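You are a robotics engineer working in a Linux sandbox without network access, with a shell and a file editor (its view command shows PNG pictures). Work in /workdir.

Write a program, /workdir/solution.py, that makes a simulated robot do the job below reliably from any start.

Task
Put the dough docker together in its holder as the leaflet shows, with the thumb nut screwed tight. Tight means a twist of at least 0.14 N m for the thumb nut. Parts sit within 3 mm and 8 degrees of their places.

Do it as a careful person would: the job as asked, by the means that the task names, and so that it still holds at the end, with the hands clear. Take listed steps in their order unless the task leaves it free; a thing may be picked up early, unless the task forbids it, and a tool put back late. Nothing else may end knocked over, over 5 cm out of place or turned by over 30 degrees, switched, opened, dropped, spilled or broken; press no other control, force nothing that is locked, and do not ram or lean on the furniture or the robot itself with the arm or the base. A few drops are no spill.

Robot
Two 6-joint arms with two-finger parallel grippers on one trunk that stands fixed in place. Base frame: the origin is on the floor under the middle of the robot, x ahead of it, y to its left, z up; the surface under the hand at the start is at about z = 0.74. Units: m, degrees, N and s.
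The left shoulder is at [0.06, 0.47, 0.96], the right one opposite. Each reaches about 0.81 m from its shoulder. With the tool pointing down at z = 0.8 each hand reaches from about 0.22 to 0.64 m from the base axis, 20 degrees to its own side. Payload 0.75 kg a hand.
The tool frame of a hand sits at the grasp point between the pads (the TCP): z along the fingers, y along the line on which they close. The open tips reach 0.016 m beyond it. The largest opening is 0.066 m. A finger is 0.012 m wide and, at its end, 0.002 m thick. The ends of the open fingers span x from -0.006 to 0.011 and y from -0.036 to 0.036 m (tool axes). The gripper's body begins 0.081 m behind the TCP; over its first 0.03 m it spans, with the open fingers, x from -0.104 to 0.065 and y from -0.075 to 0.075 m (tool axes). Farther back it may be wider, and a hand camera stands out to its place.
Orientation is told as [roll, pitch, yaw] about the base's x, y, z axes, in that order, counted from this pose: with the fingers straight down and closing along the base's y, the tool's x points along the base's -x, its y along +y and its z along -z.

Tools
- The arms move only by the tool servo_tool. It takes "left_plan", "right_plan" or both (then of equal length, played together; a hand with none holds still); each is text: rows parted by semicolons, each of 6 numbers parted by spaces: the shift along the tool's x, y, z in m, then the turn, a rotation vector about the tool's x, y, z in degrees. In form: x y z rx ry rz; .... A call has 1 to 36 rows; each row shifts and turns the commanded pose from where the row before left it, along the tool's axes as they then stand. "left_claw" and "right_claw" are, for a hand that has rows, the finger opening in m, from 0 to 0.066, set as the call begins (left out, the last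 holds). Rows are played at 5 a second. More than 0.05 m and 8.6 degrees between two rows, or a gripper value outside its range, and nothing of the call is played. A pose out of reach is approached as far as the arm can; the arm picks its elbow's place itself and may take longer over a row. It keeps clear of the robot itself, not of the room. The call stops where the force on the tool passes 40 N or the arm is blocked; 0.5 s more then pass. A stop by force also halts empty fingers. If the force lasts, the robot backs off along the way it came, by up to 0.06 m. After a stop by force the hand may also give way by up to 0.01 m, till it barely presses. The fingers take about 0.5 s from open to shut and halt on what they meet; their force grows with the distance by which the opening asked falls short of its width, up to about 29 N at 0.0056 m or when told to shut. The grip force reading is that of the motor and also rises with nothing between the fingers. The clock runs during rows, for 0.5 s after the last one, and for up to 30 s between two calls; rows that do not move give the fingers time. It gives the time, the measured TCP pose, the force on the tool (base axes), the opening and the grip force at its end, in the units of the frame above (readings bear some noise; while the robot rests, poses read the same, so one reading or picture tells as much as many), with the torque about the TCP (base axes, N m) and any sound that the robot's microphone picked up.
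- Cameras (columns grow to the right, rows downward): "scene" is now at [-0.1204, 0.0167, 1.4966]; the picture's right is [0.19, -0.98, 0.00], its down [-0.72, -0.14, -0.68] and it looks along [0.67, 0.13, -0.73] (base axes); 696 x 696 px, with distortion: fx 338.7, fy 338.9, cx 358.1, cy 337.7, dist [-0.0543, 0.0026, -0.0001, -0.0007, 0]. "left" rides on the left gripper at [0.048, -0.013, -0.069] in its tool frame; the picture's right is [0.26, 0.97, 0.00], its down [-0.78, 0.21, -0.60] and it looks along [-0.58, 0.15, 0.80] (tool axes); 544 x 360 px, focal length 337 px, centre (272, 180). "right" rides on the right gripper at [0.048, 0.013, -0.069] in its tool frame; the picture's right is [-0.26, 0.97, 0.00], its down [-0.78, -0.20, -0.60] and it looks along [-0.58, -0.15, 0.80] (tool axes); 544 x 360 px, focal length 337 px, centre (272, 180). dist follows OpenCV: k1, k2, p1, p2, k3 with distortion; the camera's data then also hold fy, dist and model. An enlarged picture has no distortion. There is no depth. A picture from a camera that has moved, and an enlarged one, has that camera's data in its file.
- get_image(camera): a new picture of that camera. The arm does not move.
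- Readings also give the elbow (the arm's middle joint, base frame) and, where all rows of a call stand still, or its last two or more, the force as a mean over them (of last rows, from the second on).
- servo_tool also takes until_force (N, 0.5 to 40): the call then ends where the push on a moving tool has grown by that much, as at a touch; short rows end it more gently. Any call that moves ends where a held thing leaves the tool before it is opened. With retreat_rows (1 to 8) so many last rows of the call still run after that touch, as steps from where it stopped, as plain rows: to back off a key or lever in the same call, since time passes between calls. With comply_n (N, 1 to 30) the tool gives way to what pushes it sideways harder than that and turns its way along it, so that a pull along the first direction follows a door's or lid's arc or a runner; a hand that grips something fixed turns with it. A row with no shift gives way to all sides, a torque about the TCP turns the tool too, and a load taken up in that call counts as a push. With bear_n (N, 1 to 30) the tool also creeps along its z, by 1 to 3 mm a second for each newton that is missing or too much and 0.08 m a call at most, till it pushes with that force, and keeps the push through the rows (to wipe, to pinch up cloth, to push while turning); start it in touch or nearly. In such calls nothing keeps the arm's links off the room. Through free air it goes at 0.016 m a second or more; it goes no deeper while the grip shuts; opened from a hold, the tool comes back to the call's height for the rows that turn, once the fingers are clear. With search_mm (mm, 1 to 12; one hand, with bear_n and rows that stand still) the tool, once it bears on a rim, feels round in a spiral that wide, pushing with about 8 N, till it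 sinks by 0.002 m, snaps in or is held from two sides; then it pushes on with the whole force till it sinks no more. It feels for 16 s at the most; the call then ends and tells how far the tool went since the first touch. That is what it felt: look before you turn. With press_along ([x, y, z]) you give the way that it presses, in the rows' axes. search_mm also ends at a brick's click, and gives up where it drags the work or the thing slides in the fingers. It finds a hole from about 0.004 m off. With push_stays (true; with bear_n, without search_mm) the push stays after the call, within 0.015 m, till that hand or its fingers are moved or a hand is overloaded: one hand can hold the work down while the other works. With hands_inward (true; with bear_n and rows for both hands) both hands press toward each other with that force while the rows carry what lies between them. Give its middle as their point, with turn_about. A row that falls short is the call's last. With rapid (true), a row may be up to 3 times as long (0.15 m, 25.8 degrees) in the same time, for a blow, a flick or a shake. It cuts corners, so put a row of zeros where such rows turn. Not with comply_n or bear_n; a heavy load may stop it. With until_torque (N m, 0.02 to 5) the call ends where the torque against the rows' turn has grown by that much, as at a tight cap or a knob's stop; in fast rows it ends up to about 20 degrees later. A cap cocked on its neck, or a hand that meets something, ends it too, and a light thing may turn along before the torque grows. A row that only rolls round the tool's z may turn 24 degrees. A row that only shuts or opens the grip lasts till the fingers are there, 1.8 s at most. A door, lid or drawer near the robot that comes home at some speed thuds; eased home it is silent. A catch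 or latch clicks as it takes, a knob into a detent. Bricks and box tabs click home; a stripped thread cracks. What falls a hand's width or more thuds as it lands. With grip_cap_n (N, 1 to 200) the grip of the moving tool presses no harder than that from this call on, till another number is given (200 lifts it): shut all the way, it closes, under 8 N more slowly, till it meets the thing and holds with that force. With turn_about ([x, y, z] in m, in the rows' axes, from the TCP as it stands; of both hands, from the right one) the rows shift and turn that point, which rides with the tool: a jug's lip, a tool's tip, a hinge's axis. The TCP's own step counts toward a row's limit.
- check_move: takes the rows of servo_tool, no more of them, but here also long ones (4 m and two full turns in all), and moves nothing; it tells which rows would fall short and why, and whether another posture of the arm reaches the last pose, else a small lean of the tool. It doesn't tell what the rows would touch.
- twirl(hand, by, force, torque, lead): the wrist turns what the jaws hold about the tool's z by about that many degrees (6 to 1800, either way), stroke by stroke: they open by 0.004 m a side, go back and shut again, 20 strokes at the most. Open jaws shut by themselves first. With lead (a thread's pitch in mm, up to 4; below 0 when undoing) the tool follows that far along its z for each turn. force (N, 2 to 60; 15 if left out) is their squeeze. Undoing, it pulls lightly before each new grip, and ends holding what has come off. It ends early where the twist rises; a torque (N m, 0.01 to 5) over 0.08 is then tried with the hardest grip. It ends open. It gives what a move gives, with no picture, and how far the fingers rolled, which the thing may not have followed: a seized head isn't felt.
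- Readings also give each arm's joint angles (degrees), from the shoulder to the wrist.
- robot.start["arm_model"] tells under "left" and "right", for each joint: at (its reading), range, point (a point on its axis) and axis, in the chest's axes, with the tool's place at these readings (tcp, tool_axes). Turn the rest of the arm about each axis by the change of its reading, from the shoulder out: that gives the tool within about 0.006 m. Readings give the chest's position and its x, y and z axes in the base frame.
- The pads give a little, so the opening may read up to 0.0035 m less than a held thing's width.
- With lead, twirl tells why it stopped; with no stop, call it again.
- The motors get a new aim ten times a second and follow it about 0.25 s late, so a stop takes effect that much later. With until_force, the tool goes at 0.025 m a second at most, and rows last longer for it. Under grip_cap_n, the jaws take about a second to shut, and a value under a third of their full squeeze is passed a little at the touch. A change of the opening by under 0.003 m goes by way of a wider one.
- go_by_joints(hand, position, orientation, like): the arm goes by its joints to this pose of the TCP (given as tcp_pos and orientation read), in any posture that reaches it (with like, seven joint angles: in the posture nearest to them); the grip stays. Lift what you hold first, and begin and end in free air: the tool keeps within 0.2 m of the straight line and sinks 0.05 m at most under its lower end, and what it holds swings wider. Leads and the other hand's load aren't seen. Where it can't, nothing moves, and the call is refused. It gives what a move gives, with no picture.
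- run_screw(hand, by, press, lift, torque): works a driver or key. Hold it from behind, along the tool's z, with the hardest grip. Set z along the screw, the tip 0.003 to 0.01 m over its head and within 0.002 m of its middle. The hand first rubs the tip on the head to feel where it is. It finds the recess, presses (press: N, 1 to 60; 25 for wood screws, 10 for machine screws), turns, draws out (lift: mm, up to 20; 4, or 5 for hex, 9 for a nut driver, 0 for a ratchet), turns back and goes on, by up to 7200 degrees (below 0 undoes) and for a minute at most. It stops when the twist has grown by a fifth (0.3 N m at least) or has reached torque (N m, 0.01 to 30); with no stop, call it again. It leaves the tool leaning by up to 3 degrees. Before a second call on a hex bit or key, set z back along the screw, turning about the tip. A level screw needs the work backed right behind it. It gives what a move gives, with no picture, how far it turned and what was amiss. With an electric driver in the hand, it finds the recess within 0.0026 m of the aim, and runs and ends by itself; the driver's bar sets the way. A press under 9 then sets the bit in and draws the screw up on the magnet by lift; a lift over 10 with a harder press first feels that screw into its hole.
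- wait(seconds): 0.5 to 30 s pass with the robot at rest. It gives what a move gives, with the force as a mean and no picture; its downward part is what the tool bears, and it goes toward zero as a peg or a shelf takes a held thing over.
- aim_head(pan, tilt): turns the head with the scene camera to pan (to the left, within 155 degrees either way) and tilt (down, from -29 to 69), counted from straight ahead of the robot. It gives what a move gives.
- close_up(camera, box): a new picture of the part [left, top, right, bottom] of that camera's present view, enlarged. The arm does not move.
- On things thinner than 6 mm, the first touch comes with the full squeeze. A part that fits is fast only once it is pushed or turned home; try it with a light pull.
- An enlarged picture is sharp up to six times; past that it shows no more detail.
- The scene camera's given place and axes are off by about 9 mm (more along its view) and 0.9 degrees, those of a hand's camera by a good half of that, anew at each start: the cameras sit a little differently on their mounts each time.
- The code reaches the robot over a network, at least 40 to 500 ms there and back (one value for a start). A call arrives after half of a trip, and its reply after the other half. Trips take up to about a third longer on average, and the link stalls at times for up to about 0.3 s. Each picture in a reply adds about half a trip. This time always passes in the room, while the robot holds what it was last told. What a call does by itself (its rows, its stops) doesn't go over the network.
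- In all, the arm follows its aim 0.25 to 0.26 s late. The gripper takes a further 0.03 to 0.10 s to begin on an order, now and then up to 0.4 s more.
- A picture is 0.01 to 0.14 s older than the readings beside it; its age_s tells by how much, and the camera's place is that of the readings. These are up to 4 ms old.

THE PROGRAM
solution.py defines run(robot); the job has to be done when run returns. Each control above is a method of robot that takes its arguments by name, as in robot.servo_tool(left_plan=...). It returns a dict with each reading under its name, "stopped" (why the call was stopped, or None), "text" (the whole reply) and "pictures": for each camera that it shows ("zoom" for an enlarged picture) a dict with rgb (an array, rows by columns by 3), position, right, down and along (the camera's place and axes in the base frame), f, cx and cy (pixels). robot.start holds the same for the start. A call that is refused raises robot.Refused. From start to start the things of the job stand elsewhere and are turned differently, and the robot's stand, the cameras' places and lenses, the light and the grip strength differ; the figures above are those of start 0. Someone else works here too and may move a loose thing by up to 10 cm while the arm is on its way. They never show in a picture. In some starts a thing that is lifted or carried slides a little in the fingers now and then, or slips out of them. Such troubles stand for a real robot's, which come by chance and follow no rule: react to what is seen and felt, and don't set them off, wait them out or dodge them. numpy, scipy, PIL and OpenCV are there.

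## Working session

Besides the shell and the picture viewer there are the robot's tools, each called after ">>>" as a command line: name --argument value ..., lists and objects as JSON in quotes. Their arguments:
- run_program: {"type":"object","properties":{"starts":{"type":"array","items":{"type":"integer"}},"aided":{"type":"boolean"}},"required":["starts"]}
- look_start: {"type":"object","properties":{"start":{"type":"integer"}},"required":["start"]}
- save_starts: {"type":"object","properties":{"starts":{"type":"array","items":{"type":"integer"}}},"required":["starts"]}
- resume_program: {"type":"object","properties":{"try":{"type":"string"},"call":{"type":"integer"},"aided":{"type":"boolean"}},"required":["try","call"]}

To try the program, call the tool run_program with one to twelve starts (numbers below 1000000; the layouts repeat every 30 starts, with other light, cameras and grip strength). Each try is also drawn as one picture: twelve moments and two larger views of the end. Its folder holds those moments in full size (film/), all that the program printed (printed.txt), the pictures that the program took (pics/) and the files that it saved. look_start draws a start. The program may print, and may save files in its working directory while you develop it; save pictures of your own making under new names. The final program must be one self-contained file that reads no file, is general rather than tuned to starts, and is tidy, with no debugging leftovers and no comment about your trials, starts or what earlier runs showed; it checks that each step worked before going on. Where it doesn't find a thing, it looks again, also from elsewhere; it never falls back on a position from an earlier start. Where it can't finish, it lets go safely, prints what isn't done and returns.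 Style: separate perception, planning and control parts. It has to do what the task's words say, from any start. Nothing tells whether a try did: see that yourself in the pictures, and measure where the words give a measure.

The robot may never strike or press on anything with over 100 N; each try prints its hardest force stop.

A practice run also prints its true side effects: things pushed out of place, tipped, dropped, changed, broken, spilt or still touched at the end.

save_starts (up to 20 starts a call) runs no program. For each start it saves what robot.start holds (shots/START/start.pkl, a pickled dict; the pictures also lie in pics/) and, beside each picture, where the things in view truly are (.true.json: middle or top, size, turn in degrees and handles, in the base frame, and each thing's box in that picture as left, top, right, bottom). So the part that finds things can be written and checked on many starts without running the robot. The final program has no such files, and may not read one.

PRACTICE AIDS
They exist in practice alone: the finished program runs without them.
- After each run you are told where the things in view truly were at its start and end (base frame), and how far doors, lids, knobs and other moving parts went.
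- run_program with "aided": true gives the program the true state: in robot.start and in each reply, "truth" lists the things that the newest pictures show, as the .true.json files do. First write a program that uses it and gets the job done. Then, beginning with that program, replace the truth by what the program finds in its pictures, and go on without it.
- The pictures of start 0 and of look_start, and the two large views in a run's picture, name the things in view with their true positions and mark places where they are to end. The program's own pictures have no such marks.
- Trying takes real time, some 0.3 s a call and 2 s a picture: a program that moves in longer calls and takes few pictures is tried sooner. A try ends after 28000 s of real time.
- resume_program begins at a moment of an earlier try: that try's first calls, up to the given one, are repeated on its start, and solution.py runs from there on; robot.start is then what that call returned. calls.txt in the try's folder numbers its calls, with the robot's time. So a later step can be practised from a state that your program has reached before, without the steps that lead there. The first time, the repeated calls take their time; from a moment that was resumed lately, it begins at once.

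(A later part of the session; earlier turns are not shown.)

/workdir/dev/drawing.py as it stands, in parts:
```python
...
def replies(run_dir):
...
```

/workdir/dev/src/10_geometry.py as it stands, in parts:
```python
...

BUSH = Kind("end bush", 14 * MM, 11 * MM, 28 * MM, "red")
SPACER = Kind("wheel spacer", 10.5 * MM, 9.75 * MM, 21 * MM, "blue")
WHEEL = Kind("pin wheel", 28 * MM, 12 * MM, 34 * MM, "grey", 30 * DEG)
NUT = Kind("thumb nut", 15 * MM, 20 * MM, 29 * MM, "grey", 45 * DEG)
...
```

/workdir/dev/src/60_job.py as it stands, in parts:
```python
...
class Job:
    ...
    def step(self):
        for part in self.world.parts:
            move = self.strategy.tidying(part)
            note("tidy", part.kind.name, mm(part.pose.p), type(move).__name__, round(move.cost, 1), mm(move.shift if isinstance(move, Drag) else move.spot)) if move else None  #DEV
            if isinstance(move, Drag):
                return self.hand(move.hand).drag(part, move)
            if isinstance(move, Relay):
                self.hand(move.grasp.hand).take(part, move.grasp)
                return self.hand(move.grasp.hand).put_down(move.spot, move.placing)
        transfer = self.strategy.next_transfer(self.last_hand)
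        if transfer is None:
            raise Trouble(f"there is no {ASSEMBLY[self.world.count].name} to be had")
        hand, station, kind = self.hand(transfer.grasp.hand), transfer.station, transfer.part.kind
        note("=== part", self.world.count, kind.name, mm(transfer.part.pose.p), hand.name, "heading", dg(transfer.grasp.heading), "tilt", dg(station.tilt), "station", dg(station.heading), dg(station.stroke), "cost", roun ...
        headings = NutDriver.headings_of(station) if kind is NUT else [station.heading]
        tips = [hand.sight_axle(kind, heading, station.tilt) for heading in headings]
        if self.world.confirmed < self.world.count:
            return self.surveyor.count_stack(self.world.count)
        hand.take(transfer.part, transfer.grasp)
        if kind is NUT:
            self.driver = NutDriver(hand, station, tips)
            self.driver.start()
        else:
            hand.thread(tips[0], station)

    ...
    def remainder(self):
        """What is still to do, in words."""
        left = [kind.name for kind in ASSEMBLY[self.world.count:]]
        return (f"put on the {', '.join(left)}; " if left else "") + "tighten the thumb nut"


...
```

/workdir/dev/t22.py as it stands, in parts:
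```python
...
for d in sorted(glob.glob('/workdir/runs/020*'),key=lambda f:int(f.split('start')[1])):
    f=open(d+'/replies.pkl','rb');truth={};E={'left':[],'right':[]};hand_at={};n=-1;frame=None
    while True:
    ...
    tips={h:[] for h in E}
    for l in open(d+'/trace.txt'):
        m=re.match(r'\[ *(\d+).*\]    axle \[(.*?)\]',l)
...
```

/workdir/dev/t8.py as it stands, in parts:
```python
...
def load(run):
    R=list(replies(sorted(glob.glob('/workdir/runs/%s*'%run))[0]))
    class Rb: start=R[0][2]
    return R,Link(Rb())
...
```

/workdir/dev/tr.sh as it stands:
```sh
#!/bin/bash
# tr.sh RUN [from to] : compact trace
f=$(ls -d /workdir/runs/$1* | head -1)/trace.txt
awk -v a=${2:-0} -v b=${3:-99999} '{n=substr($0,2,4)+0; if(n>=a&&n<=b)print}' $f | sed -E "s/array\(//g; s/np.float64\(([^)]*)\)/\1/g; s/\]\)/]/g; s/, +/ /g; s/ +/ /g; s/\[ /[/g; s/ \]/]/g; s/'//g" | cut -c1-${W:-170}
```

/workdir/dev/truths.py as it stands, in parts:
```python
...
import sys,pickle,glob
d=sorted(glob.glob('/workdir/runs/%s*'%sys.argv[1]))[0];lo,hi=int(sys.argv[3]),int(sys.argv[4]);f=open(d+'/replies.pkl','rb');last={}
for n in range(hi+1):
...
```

View /tmp/a.png

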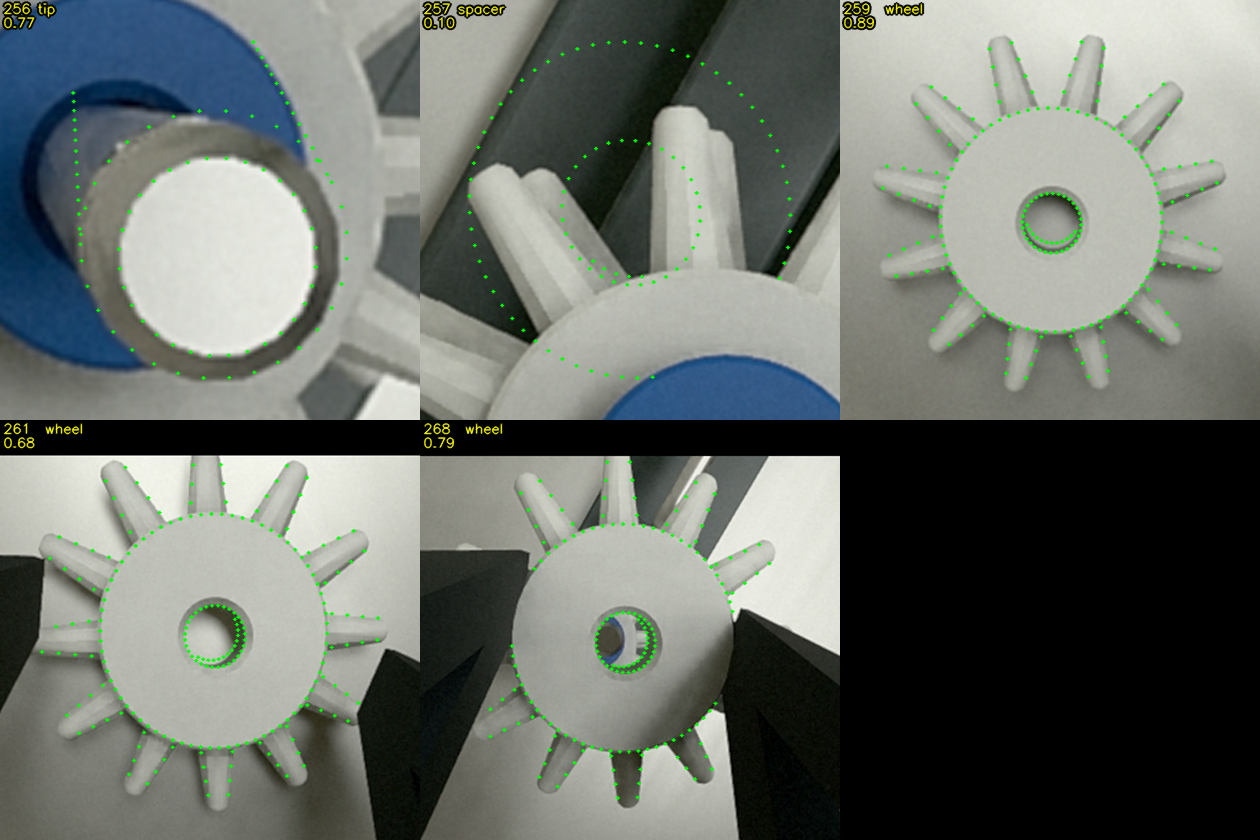

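```bash
cd /workdir; cat > dev/ins.py <<'E'
"""ins.py RUN-prefix: per insertion: believed vs true depth, true tilt, descent"""
import sys,pickle,glob,re,numpy as np
H={'end bush':11,'pin wheel':12,'wheel spacer':9.75,'thumb nut':20}
def nums(s): return [float(x) for x in re.findall(r'-?\d+\.?\d*',s.replace('np.float64',''))]
rows=[]
for d in sorted(glob.glob('/workdir/runs/%s*'%sys.argv[1])):
    f=open(d+'/replies.pkl','rb');T=[]
    while True:
        try: e=pickle.load(f)
        except EOFError: break
        T.append(None if isinstance(e[2],str) else e[2].get('truth'))
    kind=stack=None
    for l in open(d+'/trace.txt'):
        n=int(l[1:5]); t=l[14:]
        if '=== part' in t: kind=[k for k in H if k in t][0]; idx=int(t.split()[2]); stack='-'
        elif t.strip().startswith('stack') and 'shows' not in t: stack=t.split()[-1]
        elif 'on tip' in t:
            v=nums(t); c=[x for x in T[n] or [] if x['name']==kind and x['centre'][2]>0.9]
            fr=[x['tilt'] for x in T[n] or [] if 'frame' in x['name']]
            if not c: continue
            c=max(c,key=lambda x:x['centre'][2])
            true=c['centre'][2]*1000-H[kind]/2-933
            rows.append([d[-7:],n,idx,kind,stack,v[2],true,true-v[2],c['tilt'],fr,v[5]-v[6],None])
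        elif t.strip().startswith('down'):
            rows[-1][-1]=nums(t)[:6]
for k in H:
    for st in (True,False):
        r=[x for x in rows if x[3]==k and (x[4] not in('None','-'))==st]
        if r: e=np.array([x[7] for x in r]); print(k,'stack seen' if st else 'no stack',len(r),'zerr %.1f sd %.1f max %.1f'%(e.mean(),e.std(),np.abs(e).max()),'tilt',np.percentile([x[8] for x in r],[50,90,100]))
for x in rows:
    if abs(x[7])>3.5 or x[8]>6 or x[6]>-3 and x[3]!='thumb nut' or x[-1] and (np.hypot(*x[-1][:2])>5 or x[-1][5]>8) or '-v' in sys.argv: print(*[round(y,1) if isinstance(y,float) else y for y in x])
E
python3 dev/ins.py 022
```

```text
end bush stack seen 11 zerr 1.2 sd 0.4 max 1.9 tilt [1. 3. 5.]
end bush no stack 12 zerr 2.5 sd 1.0 max 4.8 tilt [1.  2.9 4. ]
pin wheel stack seen 70 zerr 1.3 sd 1.4 max 3.9 tilt [  1.   2. 180.]
pin wheel no stack 2 zerr 6.0 sd 1.0 max 7.0 tilt [6.  7.6 8. ]
wheel spacer stack seen 67 zerr 1.3 sd 1.2 max 5.8 tilt [ 1.   5.4 17. ]
thumb nut stack seen 17 zerr -1.3 sd 1.7 max 3.6 tilt [1. 1. 5.]
start10 168 1 pin wheel 0.4 -4.5 -1.0 3.5 2 [0] 3.9 [-0.7, -0.2, -71.6, 0.8, -0.6, 2.0]
start10 196 2 wheel spacer -1.9 -6.2 -2.9 3.3 1 [0] 3.1 [-1.8, 0.5, -70.9, 1.0, -0.9, 1.9]
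start13 217 5 pin wheel None -6.0 -1.0 5.0 4 [1] 3.1 [-1.3, -1.1, -69.5, -0.8, -2.5, 1.8]
start13 271 7 pin wheel None -7.0 0.0 7.0 8 [1] 4.3 [2.4, -8.2, -47.7, 3.4, 0.0, -0.1]
start13 340 7 pin wheel 1.1 -6.3 -6.0 0.3 7 [7] 4.0 [0.5, -6.3, -59.3, 6.7, -9.0, 6.0]
start13 392 8 wheel spacer -2.7 -8.8 -7.9 0.9 9 [7] 0.3 [4.5, -4.8, -62.7, -0.8, -4.8, 4.8]
start13 442 9 pin wheel 0.8 -2.6 -2.0 0.6 7 [7] 2.7 [8.1, -7.0, -2.4, 0.0, 2.6, 26.1]
start13 571 9 pin wheel 1.3 -10.4 -8.0 2.4 180 [0] 3.2 [-1.9, 0.9, -56.9, 1.7, -0.5, 2.1]
start16 84 1 pin wheel 1.0 -10.9 -7.0 3.9 2 [1] 3.3 [1.3, 0.0, -70.7, 3.0, 0.4, 2.2]
start17 66 0 end bush - -11.3 -6.5 4.8 2 [0] 1.4 [-0.6, -0.8, -85.5, 0.9, 2.2, 1.1]
start17 298 9 pin wheel 1.0 -0.3 0.0 0.3 2 [1] 4.2 [-1.7, -1.2, -53.3, -2.6, 1.8, 4.9]
start18 317 9 pin wheel 3.3 -6.7 -3.0 3.7 2 [1] 2.6 [1.0, 0.0, -51.7, 1.2, 0.7, 1.9]
start19 179 2 wheel spacer -2.0 -7.4 -3.9 3.5 13 [1] 0.3 [-1.1, -1.1, -69.8, -3.8, 3.2, 4.4]
start19 283 6 wheel spacer 0.6 -3.4 -2.9 0.5 11 [1] 9.8 None
start19 290 6 wheel spacer 0.6 -7.6 -7.9 -0.3 11 [1] 2.5 [-0.9, -0.8, -66.1, -3.2, 0.6, 3.5]
start19 438 12 end bush 0.4 -3.4 -1.5 1.9 5 [1] 10.3 None
start32 222 2 wheel spacer -1.1 -5.3 -0.9 4.4 1 [1] 6.8 [-0.6, -0.9, -68.2, -3.4, 1.9, 3.0]
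start32 280 4 wheel spacer -1.7 -4.3 -1.9 2.4 1 [1] 4.7 [-1.6, -1.2, -69.2, -1.1, 1.1, 3.7]
_start4 206 4 wheel spacer -0.6 -4.3 -1.9 2.4 1 [1] -1.5 [1.4, -0.5, -70.2, 2.2, -0.5, 1.7]
_start4 280 7 pin wheel -0.1 1.3 2.0 0.7 2 [1] 1.9 [1.2, 1.9, -70.6, 2.0, -0.5, 2.0]
_start4 393 11 pin wheel 2.7 -4.1 -2.0 2.1 2 [1] 1.1 [0.5, 0.5, -31.2, 1.8, -2.5, 2.2]
_start7 54 0 end bush - -11.1 -7.5 3.6 4 [0] 4.5 [1.8, -2.3, -85.2, -0.1, 1.1, 1.5]
_start7 81 1 pin wheel 1.2 -9.9 -6.0 3.9 2 [1] 1.2 [-0.1, -0.8, -72.5, 1.0, 1.7, 1.1]
_start7 245 6 wheel spacer -1.9 -2.1 0.1 2.2 5 [1] 9.5 None
_start7 252 6 wheel spacer -1.9 -5.7 0.1 5.8 6 [1] 11.1 [-1.3, -1.7, -73.8, 3.6, 2.7, 2.5]
_start7 307 8 wheel spacer 0.5 -0.8 -0.9 -0.1 5 [1] 9.6 None
_start7 314 8 wheel spacer 0.5 -0.6 -0.9 -0.3 4 [1] 13.4 None
_start7 320 8 wheel spacer 0.5 -0.5 0.1 0.6 1 [1] 13.0 None
_start7 327 8 wheel spacer 0.5 -0.8 0.1 0.9 2 [1] 13.1 None
_start7 334 8 wheel spacer 0.5 0.0 0.1 0.1 3 [2] 11.8 None
_start7 341 8 wheel spacer 0.5 -3.7 -1.9 1.8 16 [1] 10.2 None
_start7 428 10 wheel spacer 2.9 -4.0 -1.9 2.1 17 [1] 1.2 [-0.6, -1.8, -45.7, 1.4, 0.5, 8.0]
_start7 457 11 pin wheel 4.2 -3.5 0.0 3.5 2 [1] -1.0 [0.4, -0.8, -36.1, 0.4, 1.9, 1.1]
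_start7 524 13 thumb nut 0.4 1.6 -2.0 -3.6 1 [1] -1.6 None
```

```bash
cd /workdir; cat dev/src/20_outline.py dev/src/22_shapes.py
```

```text
# ======================================================================================
# Perception: pictures, and fitting the outlines of known shapes to their edges
# ======================================================================================

class View:
    """A picture with its camera; the camera's frame has x to the right, y down and z along the view."""

    CHANNELS = {"grey": lambda r, g, b: (r + g + b) / 3,
                "shade": lambda r, g, b: 80 * np.log(np.maximum(np.maximum(r, g), b) + 25),
                "red": lambda r, g, b: r - (g + b) / 2,
                "blue": lambda r, g, b: b - r}

    def __init__(self, picture, pose):
        self.rgb = np.asarray(picture["rgb"])
        self.pose = pose
        self.f = picture["f"]
        self.centre = vec(picture["cx"], picture["cy"])
        self.size = vec(self.rgb.shape[1], self.rgb.shape[0])
        self.distortion = picture["dist"][:2] if "dist" in picture else (0.0, 0.0)
        self.tool = self.opening = None
        self._channels = {}

    @staticmethod
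    def given_pose(picture):
        axes = np.array([picture["right"], picture["down"], picture["along"]]).T
        return Pose(np.array(picture["position"], float), Rotation.from_matrix(axes).as_matrix())

    def project(self, points):
        local = self.pose.into(points)
        xy = local[..., :2] / np.maximum(local[..., 2:], 1e-4)
        r2 = np.minimum((xy ** 2).sum(-1, keepdims=True), 4.0)
        return self.centre + self.f * xy * (1 + self.distortion[0] * r2 + self.distortion[1] * r2 ** 2)

    def ray(self, pixel):
        xy = (np.asarray(pixel) - self.centre) / self.f
        return unit(self.pose.R @ vec(xy[0], xy[1], 1))

    def scale(self, point):
        """Pixels to a metre at that point."""
        return self.f / max(self.pose.into(point)[2], 1e-3)

    def shows(self, pixels, border=3.0):
        return ((pixels > border) & (pixels < self.size - border)).all(-1)

    def channel(self, name):
        if name not in self._channels:
            r, g, b = self.rgb.astype(np.float32).transpose(2, 0, 1)
            self._channels[name] = self.CHANNELS[name](r, g, b)
        return self._channels[name]


def sample(image, pixels):
    """The image's values at pixel places given as an array of rows by columns by two."""
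    place = (pixels - 0.5).astype(np.float32)
    return cv2.remap(image, place[..., 0], place[..., 1], cv2.INTER_LINEAR, borderMode=cv2.BORDER_REPLICATE)


@dataclass
class Outline:
    """Points on the edges of a shape. A sign of 1 means that the picture's value falls outward, 0 either way."""
    points: np.ndarray
    tangents: np.ndarray
    outward: np.ndarray
    signs: np.ndarray
    groups: np.ndarray

    @staticmethod
    def of(points, tangents, outward, sign, group):
        n = len(points)
        return Outline(points, np.broadcast_to(tangents, (n, 3)), np.broadcast_to(outward, (n, 3)),
                       np.full(n, sign), np.full(n, group, object))

    @staticmethod
    def joined(outlines):
        return Outline(*[np.concatenate(x) for x in zip(*[vars(o).values() for o in outlines])])

    def where(self, keep):
        return Outline(*[x[keep] for x in vars(self).values()])

    def seen(self, view, pose):
        """The points' pixels and the outward normals there."""
        pixels = view.project(pose.out(self.points))
        along = unit(view.project(pose.out(self.points + 1e-4 * self.tangents)) - pixels)
        out = view.project(pose.out(self.points + 1e-4 * self.outward)) - pixels
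        normals = np.stack([-along[:, 1], along[:, 0]], 1)
        return pixels, normals * np.where((normals * out).sum(1) < 0, -1, 1)[:, None]


def circle(radius, z, count, sign, group):
    out = radial(np.arange(count) * 2 * np.pi / count)
    return Outline.of(radius * out + z * UP, np.cross(UP, out), out, sign, group)


def line(a, b, outward, count, sign, group):
    return Outline.of(np.linspace(a, b, count), unit(b - a), outward, sign, group)


def rod_sides(a, b, radius_a, radius_b, eye, count, sign, group):
    """The two flanks of a round rod from a to b, as seen from the eye."""
    axis = unit(b - a)
    off = eye - a - axis * ((eye - a) @ axis)
    if norm(off) < 1.2 * max(radius_a, radius_b):
        return line(a, b, EX, 0, sign, group)
    lean = (radius_a + radius_b) / 2 / norm(off)
    outs = [unit(off) * lean + side * np.cross(axis, unit(off)) * np.sqrt(1 - lean ** 2) for side in (1, -1)]
    return Outline.joined([line(a + radius_a * o, b + radius_b * o, o, count, sign, group) for o in outs])


def facing(outline, eye, least=0.0, most=1.0):
    """Those points of a circle whose outward direction faces the eye by a cosine in that range."""
    toward = unit((eye - outline.points) * vec(1, 1, 0))
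    cosine = (toward * outline.outward).sum(1)
    return outline.where((cosine >= least) & (cosine <= most))


def find_edges(image, pixels, normals, signs, reach, blur):
    """For each point, the way along its normal to the best edge within reach, and that edge's contrast."""
    steps = np.arange(-np.ceil(reach + 3 * blur), np.ceil(reach + 3 * blur) + 0.1, 0.5)
    across = np.stack([normals[:, 1], -normals[:, 0]], 1)
    places = pixels[:, None] + steps[None, :, None] * normals[:, None]
    profile = np.mean([sample(image, places + k * blur * across[:, None]) for k in (-1.5, -0.5, 0.5, 1.5)], 0)
    slope = -gaussian_filter1d(profile, 2 * blur, axis=1, order=1, mode="nearest") * 5 * blur
    slope = np.where(signs[:, None] == 0, np.abs(slope), slope * signs[:, None])
    peaks = (slope >= np.roll(slope, 1, 1)) & (slope > np.roll(slope, -1, 1)) & (np.abs(steps) <= reach)
    merit = peaks * np.sqrt(np.maximum(slope, 0)) * np.exp(-0.7 * (steps / reach) ** 2)
    best = np.clip(merit.argmax(1), 1, len(steps) - 2)
    rows = np.arange(len(best))
    before, at, after = slope[rows, best - 1], slope[rows, best], slope[rows, best + 1]
    fine = np.clip(0.5 * (before - after) / np.minimum(before - 2 * at + after, -1e-6), -1, 1)
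    return steps[best] + 0.5 * fine, np.where(merit[rows, best] > 0, at, 0.0)


@dataclass
class Fit:
    """A fitted pose, the share of the outline that lies on edges, and the same by group."""
    pose: Pose
    support: float
    groups: dict
    covariance: np.ndarray = None


FAINT_EDGE = 4.0


def visible_outline(view, shape, pose, hidden):
    """The part of the outline that shows, with its pixels and normals; none of it if too little shows to judge by."""
    outline = shape(pose.into(view.pose.p))
    pixels, normals = outline.seen(view, pose)
    keep = view.shows(pixels)
    if hidden is not None:
        keep &= ~hidden(view, pixels)
    keep &= keep.mean() > 0.35
    return outline.where(keep), pixels[keep], normals[keep]


def fit_outline(views, shape, channel, pose, spread, reaches, prior=None, pivot=None, hidden=None, tolerance=0.3 * MM):
    """Move a shape from `pose` till its outline lies on the edges of all views.

    shape(eye) gives the outline as seen from a point in its own frame. spread holds how far the shift and
    the turn (about `pivot`) may plausibly be from `prior`; reaches are the search distances, pass by pass.
    """
    prior = prior or pose
    pivot = prior.p if pivot is None else pivot
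    stiffness = np.diag(1 / np.asarray(spread, float) ** 2)
    fit = Fit(pose, 0.0, {})
    for reach in reaches:
        centre = pose.out(prior.into(pivot))
        rows, gaps, contrast, groups, slack = [], [], [], [], []
        for view in views:
            outline, pixels, normals = visible_outline(view, shape, pose, hidden)
            if len(pixels) < 6:
                continue
            points = pose.out(outline.points)
            scale = view.scale(points.mean(0))
            blur = np.clip(0.13 * MM * scale, 0.8, 2.0)
            offsets, strength = find_edges(view.channel(channel), pixels, normals, outline.signs,
                                           max(reach * scale, 1.5), blur)
            drift = np.stack([((view.project(points + 1e-5 * e) - pixels) * normals).sum(1) for e in np.eye(3)], 1)
            drift /= 1e-5 * scale
            rows.append(np.hstack([drift, np.cross(points - centre, drift)]))
            gaps.append(offsets / scale)
            contrast.append(strength)
            groups.append(outline.groups)
            slack.append(np.full(len(pixels), max(tolerance, 0.8 / scale)))
        if not rows:
            return fit
        rows, gaps, contrast, groups, slack = map(np.concatenate, (rows, gaps, contrast, groups, slack))
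        trust = contrast ** 2 / (contrast ** 2 + (2 * FAINT_EDGE) ** 2)
        state = np.r_[centre - pivot, rotvec(pose.R @ prior.R.T)]
        step = np.zeros(6)
        for width in (reach, reach / 2, reach / 3, reach / 4):
            weight = trust / (1 + ((gaps - rows @ step) / np.maximum(width, slack / 2)) ** 2) ** 2 / slack ** 2
            information = rows.T @ (weight[:, None] * rows) + stiffness
            step = np.linalg.solve(information, rows.T @ (weight * gaps) - stiffness @ state)
        pose = pose.turned(turn(step[3:]), centre).shifted(step[:3])
        on_edge = (np.abs(gaps - rows @ step) < slack) & (contrast > FAINT_EDGE)
        fit = Fit(pose, float(on_edge.mean()), {g: float(on_edge[groups == g].mean()) for g in set(groups)},
                  np.linalg.inv(information))
    return fit


def slide_outline(view, shape, channel, poses, radius, grain, hidden=None, faint=6.0):
    """Slide each posed outline over the picture, within `radius`; give the poses that match well, the best first."""
    scale = view.scale(poses[0].p)
    pitch = max(grain * scale, 1.0)
    smooth = cv2.GaussianBlur(view.channel(channel), (0, 0), pitch)
    slope = np.stack([cv2.Sobel(smooth, cv2.CV_32F, *d, scale=-pitch * 2.5 / 8) for d in ((1, 0), (0, 1))], -1)
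    slope /= np.sqrt((slope ** 2).sum(-1, keepdims=True) + faint ** 2)
    slope[:2] = slope[-2:] = slope[:, :2] = slope[:, -2:] = 0
    steps = np.arange(-np.ceil(radius * scale / pitch), np.ceil(radius * scale / pitch) + 1) * pitch
    shifts = np.stack(np.meshgrid(steps, steps), -1)
    found = []
    for pose in poses:
        outline, pixels, normals = visible_outline(view, shape, pose, hidden)
        if len(pixels) < 6:
            continue
        scores = []
        for block in np.array_split(shifts.reshape(-1, 2), 1 + shifts.size // 8000):
            g = sample(slope, pixels[None] + block[:, None])
            across = g[..., 0] * normals[:, 0] + g[..., 1] * normals[:, 1]
            along = g[..., 0] * normals[:, 1] - g[..., 1] * normals[:, 0]
            agree = np.where(outline.signs == 0, across ** 2 - along ** 2,
                             np.maximum(across * outline.signs, -0.3) * np.abs(across) - 0.3 * along ** 2)
            scores.append(agree.mean(1))
        scores = np.concatenate(scores).reshape(shifts.shape[:2])
        peaks = scores == maximum_filter(scores, 9)
        to_metres = view.pose.R[:, :2] / view.scale(pose.out(outline.points).mean(0))
        found += [(scores[peaks][i], pose.shifted(to_metres @ shifts[peaks][i])) for i in np.argsort(-scores[peaks])[:3]]
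    return [pose for _, pose in sorted(found, key=lambda item: -item[0])]


def best_fit(guesses, fitter, enough=0.85, most=6):
    """Fit from one guess after another till one is good enough; give the best."""
    fits = [Fit(None, 0.0, {})]
    for guess in guesses[:most]:
        fits.append(fitter(guess))
        if fits[-1].support > enough:
            break
    return max(fits, key=lambda fit: fit.support)


# ---- The outlines of the things ------------------------------------------------------

def finger_corners(opening, side):
    """Corners of one finger: the two at its end on the pad, the one at its back, and the same 50 mm up."""
    y = opening / 2 / MM
    corners = vec((6.75, y, 16), (-3.06, y, 16), (6.75, y + 2, 16),
                  (24.4, y + 4.8, -34), (-20.7, y + 4.8, -34), (17.0, y + 23.2, -34))
    return corners * vec(1, side, 1) * MM


def fingers_shape(opening):
    def shape(eye):
        edges = []
        for side in (1, -1):
            front, rear, back, _, rear_up, back_up = finger_corners(opening, side)
            edges += [line(front + 0.1 * (rear - front), front + 0.9 * (rear - front), UP - side * EY, 12, -1, side),
                      line(rear + 0.04 * (rear_up - rear), rear + 0.6 * (rear_up - rear), -side * EY, 14, -1, side),
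                      line(back + 0.04 * (back_up - back), back + 0.5 * (back_up - back), EX + UP, 14, -1, side)]
        return Outline.joined(edges)
    return shape


def bore_outline(top, eye):
    """The bore's upper edge, and its lower one as far as that shows through."""
    upper = circle(BORE_RADIUS, top - CHAMFER, 32, 0, "bore")
    lower = circle(BORE_RADIUS, CHAMFER - top, 32, 0, "exit")
    at_upper = lower.points + (eye - lower.points) * (2 * (top - CHAMFER) / (eye[2] + top - CHAMFER))
    edges = [lower.where(np.hypot(at_upper[:, 0], at_upper[:, 1]) < BORE_RADIUS - 0.5 * MM)]
    if eye[2] - top > 1.1 * np.hypot(eye[0], eye[1]):
        return Outline.joined(edges + [upper])
    return Outline.joined(edges + [facing(upper, eye, -1, 0), facing(circle(BORE_RADIUS + CHAMFER, top, 32, 0, "bore"), eye, 0.5)])


def ring_shape(kind):
    def shape(eye):
        r, top = kind.radius, kind.height / 2
        oblique = np.hypot(eye[0], eye[1]) > 2.0 * r
        edges = [circle(r - 0.1 * MM, top - 0.3 * MM, 64, 1, "rim"), bore_outline(top, eye)]
        if oblique:
            edges.append(facing(circle(r, -top + 0.4 * MM, 48, 1, "foot"), eye, 0.2))
        return Outline.joined(edges)
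    return shape


def wheel_shape(eye):
    top = WHEEL.height / 2
    edges = [circle(HUB_RADIUS - 0.2 * MM, top, 72, 1, "rim"), bore_outline(top, eye)]
    for out in radial(np.arange(12) * WHEEL.period):
        pin = Outline.joined([rod_sides(19 * MM * out, 26.5 * MM * out, 2.6 * MM, 1.7 * MM, eye, 4, 0, "pins")])
        at_top = pin.points + (eye - pin.points) * ((top - pin.points[:, 2:]) / (eye[2] - pin.points[:, 2:]))
        edges.append(pin.where(np.hypot(at_top[:, 0], at_top[:, 1]) > HUB_RADIUS + 0.5 * MM))
    return Outline.joined(edges)


def nut_shape(eye):
    """The silhouette of the fluted knob: the far half of its shoulder and the near half of its foot."""
    angles = np.arange(96) * 2 * np.pi / 96
    out = radial(angles)
    points = (NUT.radius - NUT_FLUTE * (1 - np.cos(8 * angles)) / 2)[:, None] * out
    tangents = unit(np.roll(points, -1, 0) - np.roll(points, 1, 0))
    shoulder = Outline.of(points - 0.35 * MM * out + (NUT.height / 2 - NUT_DOME) * UP, tangents, out, -1, "rim")
    foot = Outline.of(points - 0.1 * MM * out - (NUT.height / 2 - 0.3 * MM) * UP, tangents, out, -1, "foot")
    return Outline.joined([facing(shoulder, eye, -1, -0.15), facing(foot, eye, 0.3)])


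def tip_shape(eye):
    """The axle's face and the cone around it; the origin lies in the face."""
    cone = circle(AXLE_RADIUS, -AXLE_CONE, 32, 0, "cone")
    from_above = eye[2] > np.hypot(eye[0], eye[1]) * AXLE_CONE / (AXLE_RADIUS - AXLE_FACE_RADIUS)
    return Outline.joined([circle(AXLE_FACE_RADIUS, 0.0, 32, 0, "face"), cone if from_above else facing(cone, eye)])


def axle_shape(bare):
    """The tip with the flanks of the axle, of which so much is bare."""
    def shape(eye):
        ends = -(AXLE_CONE + MM) * UP, -min(bare, 0.04) * UP
        return Outline.joined([tip_shape(eye), rod_sides(*ends, AXLE_RADIUS, AXLE_RADIUS, eye, 14, 0, "flanks")])
    return shape


def box_edges(low, high, eye, spacing, group):
    """The far top edges and the near bottom edges of a dark box."""
    edges = []
    for axis, side in itertools.product((0, 1), (-1, 1)):
        outward = side * np.eye(3)[axis]
        a, b = low.copy(), high.copy()
        a[axis] = b[axis] = high[axis] if side > 0 else low[axis]
        a[2] = b[2] = low[2] if (eye - a) @ outward > 0 else high[2]
        edges.append(line(a + 0.08 * (b - a), b - 0.08 * (b - a), outward, int(norm(b - a) / spacing) + 2, -1, group))
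    return Outline.joined(edges)


def holder_shape(eye):
    """The holder's plate with its screws, and the frame in it; the origin is on the table under the axle."""
    edges = [box_edges(vec(-35, -35, 0.5) * MM, vec(196, 35, 10) * MM, eye, 5 * MM, "plate"),
             rod_sides(vec(95, 0, 111) * MM, vec(152, 0, 111) * MM, 12.5 * MM, 12.5 * MM, eye, 16, -1, "handle"),
             rod_sides(vec(0, 0, 120) * MM, vec(0, 0, 180) * MM, AXLE_RADIUS, AXLE_RADIUS, eye, 10, 0, "axle")]
    for u, v in itertools.product((-24.5, 187.5), (-27, 27)):
        screw = circle(3.3 * MM, 12.5 * MM, 10, 1, "screws")
        screw.points = screw.points + vec(u, v, 0) * MM
        edges.append(screw)
    return Outline.joined(edges)


def leaflet_shape(eye):
    """The sheet's edges; the origin lies in the middle of its foot, with x pointing away from the robot."""
    side, rise = LEAFLET_WIDTH / 2 * EY, LEAFLET_HEIGHT * rot_y(LEAFLET_LEAN)[:, 2]
    foot = 3 * MM * UP
    return Outline.joined([line(foot - 0.95 * side, foot + 0.95 * side, -rise, 40, 1, "foot"),
                           line(foot + rise - 0.95 * side, foot + rise + 0.95 * side, rise, 40, 1, "top")] +
                          [line(foot + s + 0.05 * rise, foot + s + 0.95 * rise, s, 30, 1, "sides") for s in (side, -side)])


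def part_shape(kind):
    return wheel_shape if kind is WHEEL else nut_shape if kind is NUT else ring_shape(kind)
```

```bash
cd /workdir; dev/tr.sh 022_start7 284 346 | grep -v miss; python3 - <<'E'
import pickle,glob
f=open('runs/022_start7/replies.pkl','rb')
for n in range(380):
    name,a,r=pickle.load(f)
    if (n in range(298,342) or n in range(372,380)) and r.get('truth') and name!='close_up':
        print(n,[(t['centre'],t['tilt']) for t in r['truth'] if t['name']=='wheel spacer' and t['centre'][2]>0.89 or 'frame' in t['name']], r.get('left_tcp_pos') if r['left_tcp_pos'][1]<0.4 else r['right_tcp_pos'])
E
```

```text
[285 524.8] tip 0.87 ([451.5 11.7 934.3] [-0.3 0.3 0.1] [1. -1.1]) {face: 0.94 flanks: 0.75 cone: 0.91}
[286 524.8] fit pin wheel 0.76 ([0.5 0.4 -0.5] [2.5 -3.7] -4.0) {rim: 0.86 pins: 0.69}
[286 524.8] stack 8 0.5
[286 524.8] axle [451.6 11.6 934.1] [1.1 -1.9] q [46.4 44.1 58.1 18.5 47.1 147.2]
[288 531.0] fit wheel spacer 0.98 ([3.2 9.1 8.5] [2.5 -3.9] 0.0) {foot: 0.93 exit: 0.92 rim: 1.0 bore: 1.0}
[293 535.7] fit wheel spacer 0.99 ([-0.2 0.5 1.1] [2.4 -3.4] 0.0) {exit: 0.92 rim: 1.0 bore: 1.0}
[298 542.1] grip wheel spacer 19.8 10.6 [0.2 -0.3 2.4]
[302 549.9] fit wheel spacer 0.99 ([1. -0.3 -0.2] [1.2 -1.] 0.0) {exit: 0.92 rim: 1.0 bore: 1.0}
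[307 555.8] on tip [2.6 0.9 -0.8] [1.7 -0.1 9.0] -0.6
[309 557.1] fit wheel spacer 0.98 ([-0.1 0.2 0.5] [-0.7 -3.7] -0.0) {exit: 0.86 rim: 1.0 bore: 1.0}
[314 562.6] on tip [1.5 2. -0.6] [3.1 1.5 13.3] -0.1
[316 564.2] fit wheel spacer 0.99 ([0.1 0.1 0.3] [-0.1 -2.6] 0.0) {exit: 0.92 rim: 1.0 bore: 1.0}
[320 568.9] on tip [2.7 1.7 -0.5] [0.9 0.4 12.3] -0.7
[322 570.2] fit wheel spacer 0.99 ([0.2 -0.1 0.3] [0.5 -1.6] 0.0) {exit: 0.92 rim: 1.0 bore: 1.0}
[327 575.9] on tip [-1.1 1.9 -0.8] [2.4 -0.1 12.6] -0.5
[329 577.3] fit wheel spacer 1.0 ([-0.1 -0.5 0.8] [1. -1.9] -0.0) {exit: 1.0 rim: 1.0 bore: 1.0}
[334 583.0] on tip [-0.5 4.5 0.] [0.2 -0.6 10.3] -1.5
[336 584.6] fit wheel spacer 0.97 ([-0. 0.2 -0.3] [1. -1.6] 0.0) {exit: 0.77 rim: 1.0 bore: 1.0}
[341 590.3] on tip [0.8 -0.7 -3.7] [3.5 1.4 8.9] -1.3
[342 591.6] TROUBLE the wheel spacer does not go on the axle
298 [([0.449, -0.076, 0.842], 1)] [0.4552, -0.225, 0.7612]
299 [([0.449, -0.076, 0.842], 1)] [0.4527, -0.2257, 0.773]
300 [([0.449, -0.076, 0.842], 1)] [0.4801, -0.2448, 0.8014]
301 [([0.443, 0.019, 0.958], 2), ([0.449, -0.076, 0.842], 1)] [0.4448, 0.004, 0.9693]
303 [([0.442, 0.021, 0.938], 2), ([0.449, -0.076, 0.842], 1)] [0.445, 0.0055, 0.9488]
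304 [([0.444, 0.021, 0.938], 1), ([0.45, -0.076, 0.842], 1)] [0.4467, 0.005, 0.949]
305 [([0.444, 0.02, 0.938], 1), ([0.45, -0.076, 0.842], 1)] [0.447, 0.0047, 0.9491]
306 [([0.447, 0.018, 0.938], 2), ([0.45, -0.076, 0.842], 0)] [0.4496, 0.003, 0.9491]
307 [([0.448, 0.021, 0.937], 5), ([0.45, -0.074, 0.844], 1)] [0.4509, 0.0055, 0.9479]
308 [([0.443, 0.019, 0.954], 4), ([0.45, -0.076, 0.842], 0)] [0.4456, 0.0035, 0.9647]
310 [([0.445, 0.018, 0.938], 2), ([0.45, -0.076, 0.842], 0)] [0.447, 0.0027, 0.949]
311 [([0.446, 0.02, 0.939], 2), ([0.45, -0.076, 0.842], 0)] [0.4487, 0.0053, 0.9497]
312 [([0.446, 0.019, 0.938], 2), ([0.45, -0.076, 0.842], 0)] [0.4487, 0.0043, 0.949]
313 [([0.447, 0.019, 0.939], 2), ([0.45, -0.076, 0.842], 0)] [0.449, 0.0044, 0.9504]
314 [([0.448, 0.022, 0.937], 4), ([0.451, -0.074, 0.844], 1)] [0.4502, 0.0066, 0.9479]
315 [([0.446, 0.018, 0.955], 3), ([0.451, -0.076, 0.842], 1)] [0.4476, 0.0027, 0.9654]
317 [([0.447, 0.02, 0.938], 2), ([0.451, -0.076, 0.842], 1)] [0.4491, 0.0049, 0.9487]
318 [([0.449, 0.019, 0.939], 2), ([0.451, -0.076, 0.842], 1)] [0.451, 0.004, 0.9501]
319 [([0.449, 0.019, 0.941], 2), ([0.451, -0.076, 0.842], 1)] [0.4505, 0.0046, 0.9517]
320 [([0.449, 0.021, 0.938], 1), ([0.451, -0.075, 0.843], 1)] [0.4515, 0.0063, 0.9478]
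321 [([0.445, 0.019, 0.955], 2), ([0.451, -0.076, 0.842], 1)] [0.4469, 0.0044, 0.9653]
323 [([0.443, 0.019, 0.938], 1), ([0.451, -0.075, 0.843], 1)] [0.4452, 0.0049, 0.948]
324 [([0.443, 0.019, 0.938], 1), ([0.451, -0.075, 0.843], 1)] [0.4453, 0.005, 0.948]
325 [([0.444, 0.018, 0.938], 2), ([0.451, -0.076, 0.842], 1)] [0.4465, 0.0034, 0.948]
326 [([0.445, 0.019, 0.94], 2), ([0.451, -0.076, 0.842], 1)] [0.447, 0.0045, 0.9498]
327 [([0.445, 0.021, 0.938], 2), ([0.451, -0.075, 0.843], 1)] [0.4475, 0.0066, 0.9472]
328 [([0.443, 0.016, 0.955], 2), ([0.451, -0.076, 0.842], 1)] [0.4451, 0.0023, 0.9644]
330 [([0.443, 0.023, 0.941], 2), ([0.451, -0.076, 0.842], 1)] [0.4454, 0.0082, 0.9505]
331 [([0.447, 0.022, 0.941], 2), ([0.451, -0.076, 0.842], 1)] [0.4492, 0.0076, 0.9503]
332 [([0.447, 0.022, 0.941], 2), ([0.451, -0.076, 0.842], 1)] [0.4494, 0.0078, 0.9504]
333 [([0.446, 0.022, 0.941], 2), ([0.451, -0.076, 0.842], 1)] [0.4486, 0.0073, 0.9501]
334 [([0.445, 0.025, 0.938], 3), ([0.451, -0.074, 0.845], 2)] [0.4481, 0.0097, 0.9473]
335 [([0.444, 0.019, 0.954], 2), ([0.449, -0.076, 0.842], 1)] [0.4457, 0.0045, 0.9642]
337 [([0.446, 0.018, 0.938], 1), ([0.45, -0.076, 0.842], 1)] [0.4478, 0.0032, 0.9476]
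338 [([0.446, 0.017, 0.938], 1), ([0.45, -0.076, 0.842], 1)] [0.4481, 0.0027, 0.9477]
339 [([0.446, 0.017, 0.938], 1), ([0.45, -0.076, 0.842], 1)] [0.4483, 0.0028, 0.9477]
340 [([0.446, 0.017, 0.938], 1), ([0.45, -0.076, 0.842], 1)] [0.4488, 0.0026, 0.9482]
341 [([0.447, 0.019, 0.936], 16), ([0.45, -0.074, 0.844], 1)] [0.4494, 0.0043, 0.9439]
372 [([0.446, 0.021, 0.961], 1), ([0.449, -0.076, 0.842], 1)] [0.4436, 0.0271, 0.9775]
374 [([0.447, 0.02, 0.939], 1), ([0.449, -0.076, 0.842], 1)] [0.4449, 0.0266, 0.9558]
375 [([0.449, 0.022, 0.94], 1), ([0.449, -0.076, 0.842], 1)] [0.447, 0.0279, 0.9567]
376 [([0.447, 0.02, 0.941], 0), ([0.449, -0.076, 0.842], 1)] [0.4458, 0.0268, 0.9571]
377 [([0.446, 0.02, 0.928], 0), ([0.449, -0.076, 0.842], 1)] [0.4445, 0.0269, 0.9446]
378 [([0.449, -0.076, 0.842], 1)] [0.4467, 0.0274, 0.8917]
379 [([0.449, -0.076, 0.842], 1)] [0.4454, 0.0277, 0.8892]
```

```bash
cd /workdir; W=150 dev/tr.sh 022_start7 562 590; echo; W=150 dev/tr.sh 022_start7 780 833 | grep -v "fit thumb"
```

```text
[563 962.0] true nut [0.451 0.02 0.94] 159.0 0 {}
[563 962.0] fit thumb nut 0.65 ([-2. -1.1 0.7] [1.8 -5.5] -20.1) {foot: 0.88 rim: 0.48}
[563 962.0] nut depth 0.2 slip 1.5
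[564 963.1] miss [-1.9 -2. 1.8] F [6.0 5.1 0.6]
[565 964.1] miss [-0.1 0.3 0.5] F [7.0 5.3 -0.2]
[566 966.5] grip thumb nut 28.3 14.1 [6.7 6.4 -0.2]
[567 968.7] turn -28.2 F [4.9 5.6 -0.8] T [0.01 0.07 0.04] w 28.3 lag [-0.7 -2. -2.2 0.3 1.2 0.2]
[568 970.9] turn -46.1 F [-4.2 -6.1 3.4] T [0.18 -0.01 0.07] w 28.3 lag [-0.5 1. -3. 0.4 1.6 -0.7]
[569 972.1] turn -16.5 F [-3.0 -4.4 2.6] T [0.12 -0.1 0.05] w 28.3 lag [-0.6 2.2 -5.2 0.5 3. -0.9]
[572 977.5] true nut [0.453 0.019 0.94] 71.0 1 {}
[572 977.5] fit thumb nut 0.72 ([-0.3 -1.2 0.3] [1.5 -5.4] -19.7) {foot: 0.97 rim: 0.55}
[572 977.5] nut depth 0.2 slip 1.2
[573 978.7] miss [-0.1 1.3 6.6] F [-0.4 0.4 -1.9]
[574 979.9] miss [-1.6 -1.9 -8.6] F [0.4 0.2 0.0]
[575 980.9] miss [-1.6 -2. -9.9] F [-3.3 -3.2 -0.1]
[577 984.8] grip thumb nut 0.0 11.9 [2.2 1.6 -0.4]
[578 986.4] TROUBLE the fingers have not got the thumb nut
[580 988.0] true nut [0.454 0.02 0.94] 71.0 1 {}
[580 988.0] fit thumb nut 0.73 ([0.2 -0.8 0.2] [1.9 -4.8] -19.9) {foot: 0.91 rim: 0.6}
[580 988.0] nut depth 0.1 slip -0.2
[581 989.2] miss [-0.1 -0.4 -0.8] F [-4.9 -5.8 -1.5]
[582 991.1] grip thumb nut 29.2 14.0 [-5.1 -4.9 1.0]
[583 993.3] turn -35.3 F [4.3 4.9 0.1] T [-0.02 0.19 0.07] w 29.2 lag [-0.4 -2.4 -1.6 -0.1 0.8 0.4]
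[584 995.5] turn -46.8 F [-4.1 -7.1 2.1] T [0.12 0.03 0.05] w 29.2 lag [-0.5 1.1 -3.2 0.6 1.7 -0.6]
[585 996.5] turn -11.1 F [-4.2 -7.6 3.0] T [0.1 -0.03 0.06] w 29.2 lag [-0.6 1.4 -3.8 0.3 2.1 -0.3]
[588 1001.9] true nut [0.454 0.02 0.94] -22.0 1 {}
[588 1001.9] fit thumb nut 0.67 ([0.4 -1.2 -0.5] [1.9 -5.5] -22.1) {foot: 0.91 rim: 0.51}
[588 1001.9] nut depth 0.5 slip 1.0
[589 1003.0] miss [-0.9 -0.1 6.8] F [0.2 0.6 -2.3]
[590 1004.0] miss [0.3 0.8 -1.5] F [-4.8 -5.0 -1.2]

[781 1312.4] grip thumb nut 29.4 14.6 [-5.4 -5.0 -0.3]
[782 1315.1] turn -28.0 F [5.7 5.3 0.8] T [-0.02 0.12 0.25] w 28.3 lag [-0.3 -2.8 -1. 0. 0.3 1.2]
[785 1318.5] true nut [0.453 0.019 0.934] 172.0 1 {}
[786 1318.5] true nut [0.453 0.019 0.934] 172.0 1 {}
[786 1318.5] nut depth 6.3 slip 21.6
[787 1320.0] miss [0.2 0.2 2.1] F [2.1 1.1 -1.3]
[788 1321.0] miss [0.3 0.3 0.6] F [6.7 5.7 0.9]
[789 1322.8] grip thumb nut 29.2 26.0 [2.5 1.8 -1.3]
[790 1323.5] turn 0.1 F [3.1 1.8 -0.7] T [0.08 -0.11 -0.03] w 29.2 lag [-0.3 -2.7 -1.2 0.2 0.8 1.]
[791 1324.3] turn -0.1 F [7.7 7.0 0.2] T [-0.04 -0.06 0.15] w 29.2 lag [-0.4 -2.9 -0.9 0.3 0.6 0.9]
[792 1325.1] turn -2.3 F [6.7 5.8 0.0] T [-0.02 0.14 0.24] w 29.2 lag [-0.4 -2.8 -1.1 0. 0.8 1.5]
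[793 1325.9] turn -3.2 F [6.1 4.7 -0.5] T [-0.04 0.1 0.23] w 29.2 lag [-0.3 -2.8 -1. -0. 0.6 1.1]
[794 1326.7] turn -2.6 F [6.5 5.3 0.6] T [0.01 0.06 0.18] w 28.8 lag [-0.2 -2.8 -1.2 -0.2 0.7 1.6]
[795 1327.4] turn -3.3 F [6.3 5.8 -0.2] T [-0.05 0.1 0.16] w 28.5 lag [-0.2 -2.8 -1.1 -0.2 0.5 1.2]
[796 1328.2] turn -3.3 F [5.0 4.6 0.7] T [-0.02 0.1 0.03] w 28.3 lag [-0.2 -3. -0.7 -0.2 0.3 0.7]
[797 1329.0] turn -2.7 F [5.2 6.1 0.9] T [0.05 0.06 0.27] w 28.1 lag [-0.2 -2.8 -1. -0.1 0.5 1.]
[798 1329.8] turn -2.5 F [5.5 4.5 0.4] T [-0.08 0.09 0.28] w 28.1 lag [-0.2 -2.6 -1.6 -0.4 1. 1.7]
[799 1330.7] turn -3.1 F [3.8 4.1 0.0] T [-0.04 0.13 0.24] w 28.1 lag [-0.3 -2.7 -1.3 0. 0.7 1.2]
[800 1331.4] turn -3.1 F [4.4 4.0 0.7] T [-0.04 0.18 0.27] w 28.1 lag [-0.4 -2.6 -1.4 0.1 0.9 1.]
[801 1332.2] turn -2.5 F [4.8 4.4 -1.0] T [-0.03 0.1 0.45] w 28.1 lag [-0.4 -2.6 -1.5 0.2 1.1 1.5]
[802 1333.6] TROUBLE the nut jams before the threads end
[804 1335.4] true nut [0.453 0.019 0.934] 163.0 1 {}
[805 1335.4] true nut [0.453 0.019 0.934] 163.0 1 {}
[805 1335.4] nut depth 6.4 slip 20.1
[806 1337.0] miss [-0.6 -0.7 -2.] F [1.6 0.6 1.5]
[807 1337.9] miss [1.7 1.4 2.1] F [-1.2 -0.6 0.6]
[808 1338.9] miss [-0.8 -0.4 -1.7] F [0.1 -0.3 1.1]
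[810 1342.1] grip thumb nut 29.2 15.3 [-1.3 -1.5 -0.1]
[811 1344.3] turn -34.8 F [-4.4 -5.8 3.2] T [0.03 -0.05 0.17] w 29.4 lag [-0.3 0.4 -2.1 0.2 1.5 0.7]
[812 1346.7] turn -40.7 F [-3.7 -6.1 3.4] T [0.06 -0.06 0.12] w 29.0 lag [-0.4 1.2 -3.9 0.4 2.5 -0.4]
[815 1351.5] true nut [0.448 0.019 0.934] 164.0 1 {}
[816 1351.5] true nut [0.448 0.019 0.934] 164.0 1 {}
[816 1351.5] nut depth 6.4 slip -12.0
[817 1353.1] miss [0. -0.1 -1.] F [5.2 4.7 -0.1]
[818 1355.4] grip thumb nut 29.0 14.3 [2.8 3.6 0.7]
[819 1356.4] turn -0.3 F [-5.7 -5.7 3.9] T [0.07 0.06 -0.16] w 29.2 lag [-0.6 0.5 -2.2 -0.1 1.6 -0.7]
[820 1357.4] turn -5.4 F [4.8 4.1 0.1] T [-0.07 0.06 0.05] w 28.8 lag [-0.3 -2.8 -1.3 -0.1 0.9 0.6]
[821 1358.4] turn -11.0 F [0.4 0.8 -5.8] T [-0.02 0.12 0.24] w 29.0 lag [-0.3 -2.8 -2.4 -0.5 1. 1.5]
[824 1362.0] true nut [0.452 0.02 0.934] 163.0 1 {}
[824 1362.0] nut depth 6.6 slip 10.1
[825 1363.2] miss [0.1 -0. -0.5] F [6.7 5.2 -0.7]
[826 1365.0] grip thumb nut 29.0 26.2 [5.4 5.9 -0.3]
[827 1365.8] turn 0.0 F [5.7 6.3 0.0] T [-0.06 0.06 0.03] w 29.0 lag [-0.6 -2.8 -1.2 0.3 0.8 -0.1]
[828 1366.6] turn -0.1 F [5.6 6.4 0.6] T [-0.01 0.18 0.09] w 29.0 lag [-0.7 -2.6 -1.5 0.1 1.1 -0.2]
[829 1367.4] turn 0.1 F [3.6 5.0 -0.2] T [0.07 0.02 -0.01] w 29.0 lag [-0.6 -2.6 -1.5 0.1 1.1 0.5]
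[830 1368.2] turn -2.1 F [6.3 6.9 0.5] T [-0.02 0.07 0.36] w 29.0 lag [-0.4 -2.7 -1.4 -0.2 1. 1.6]
```

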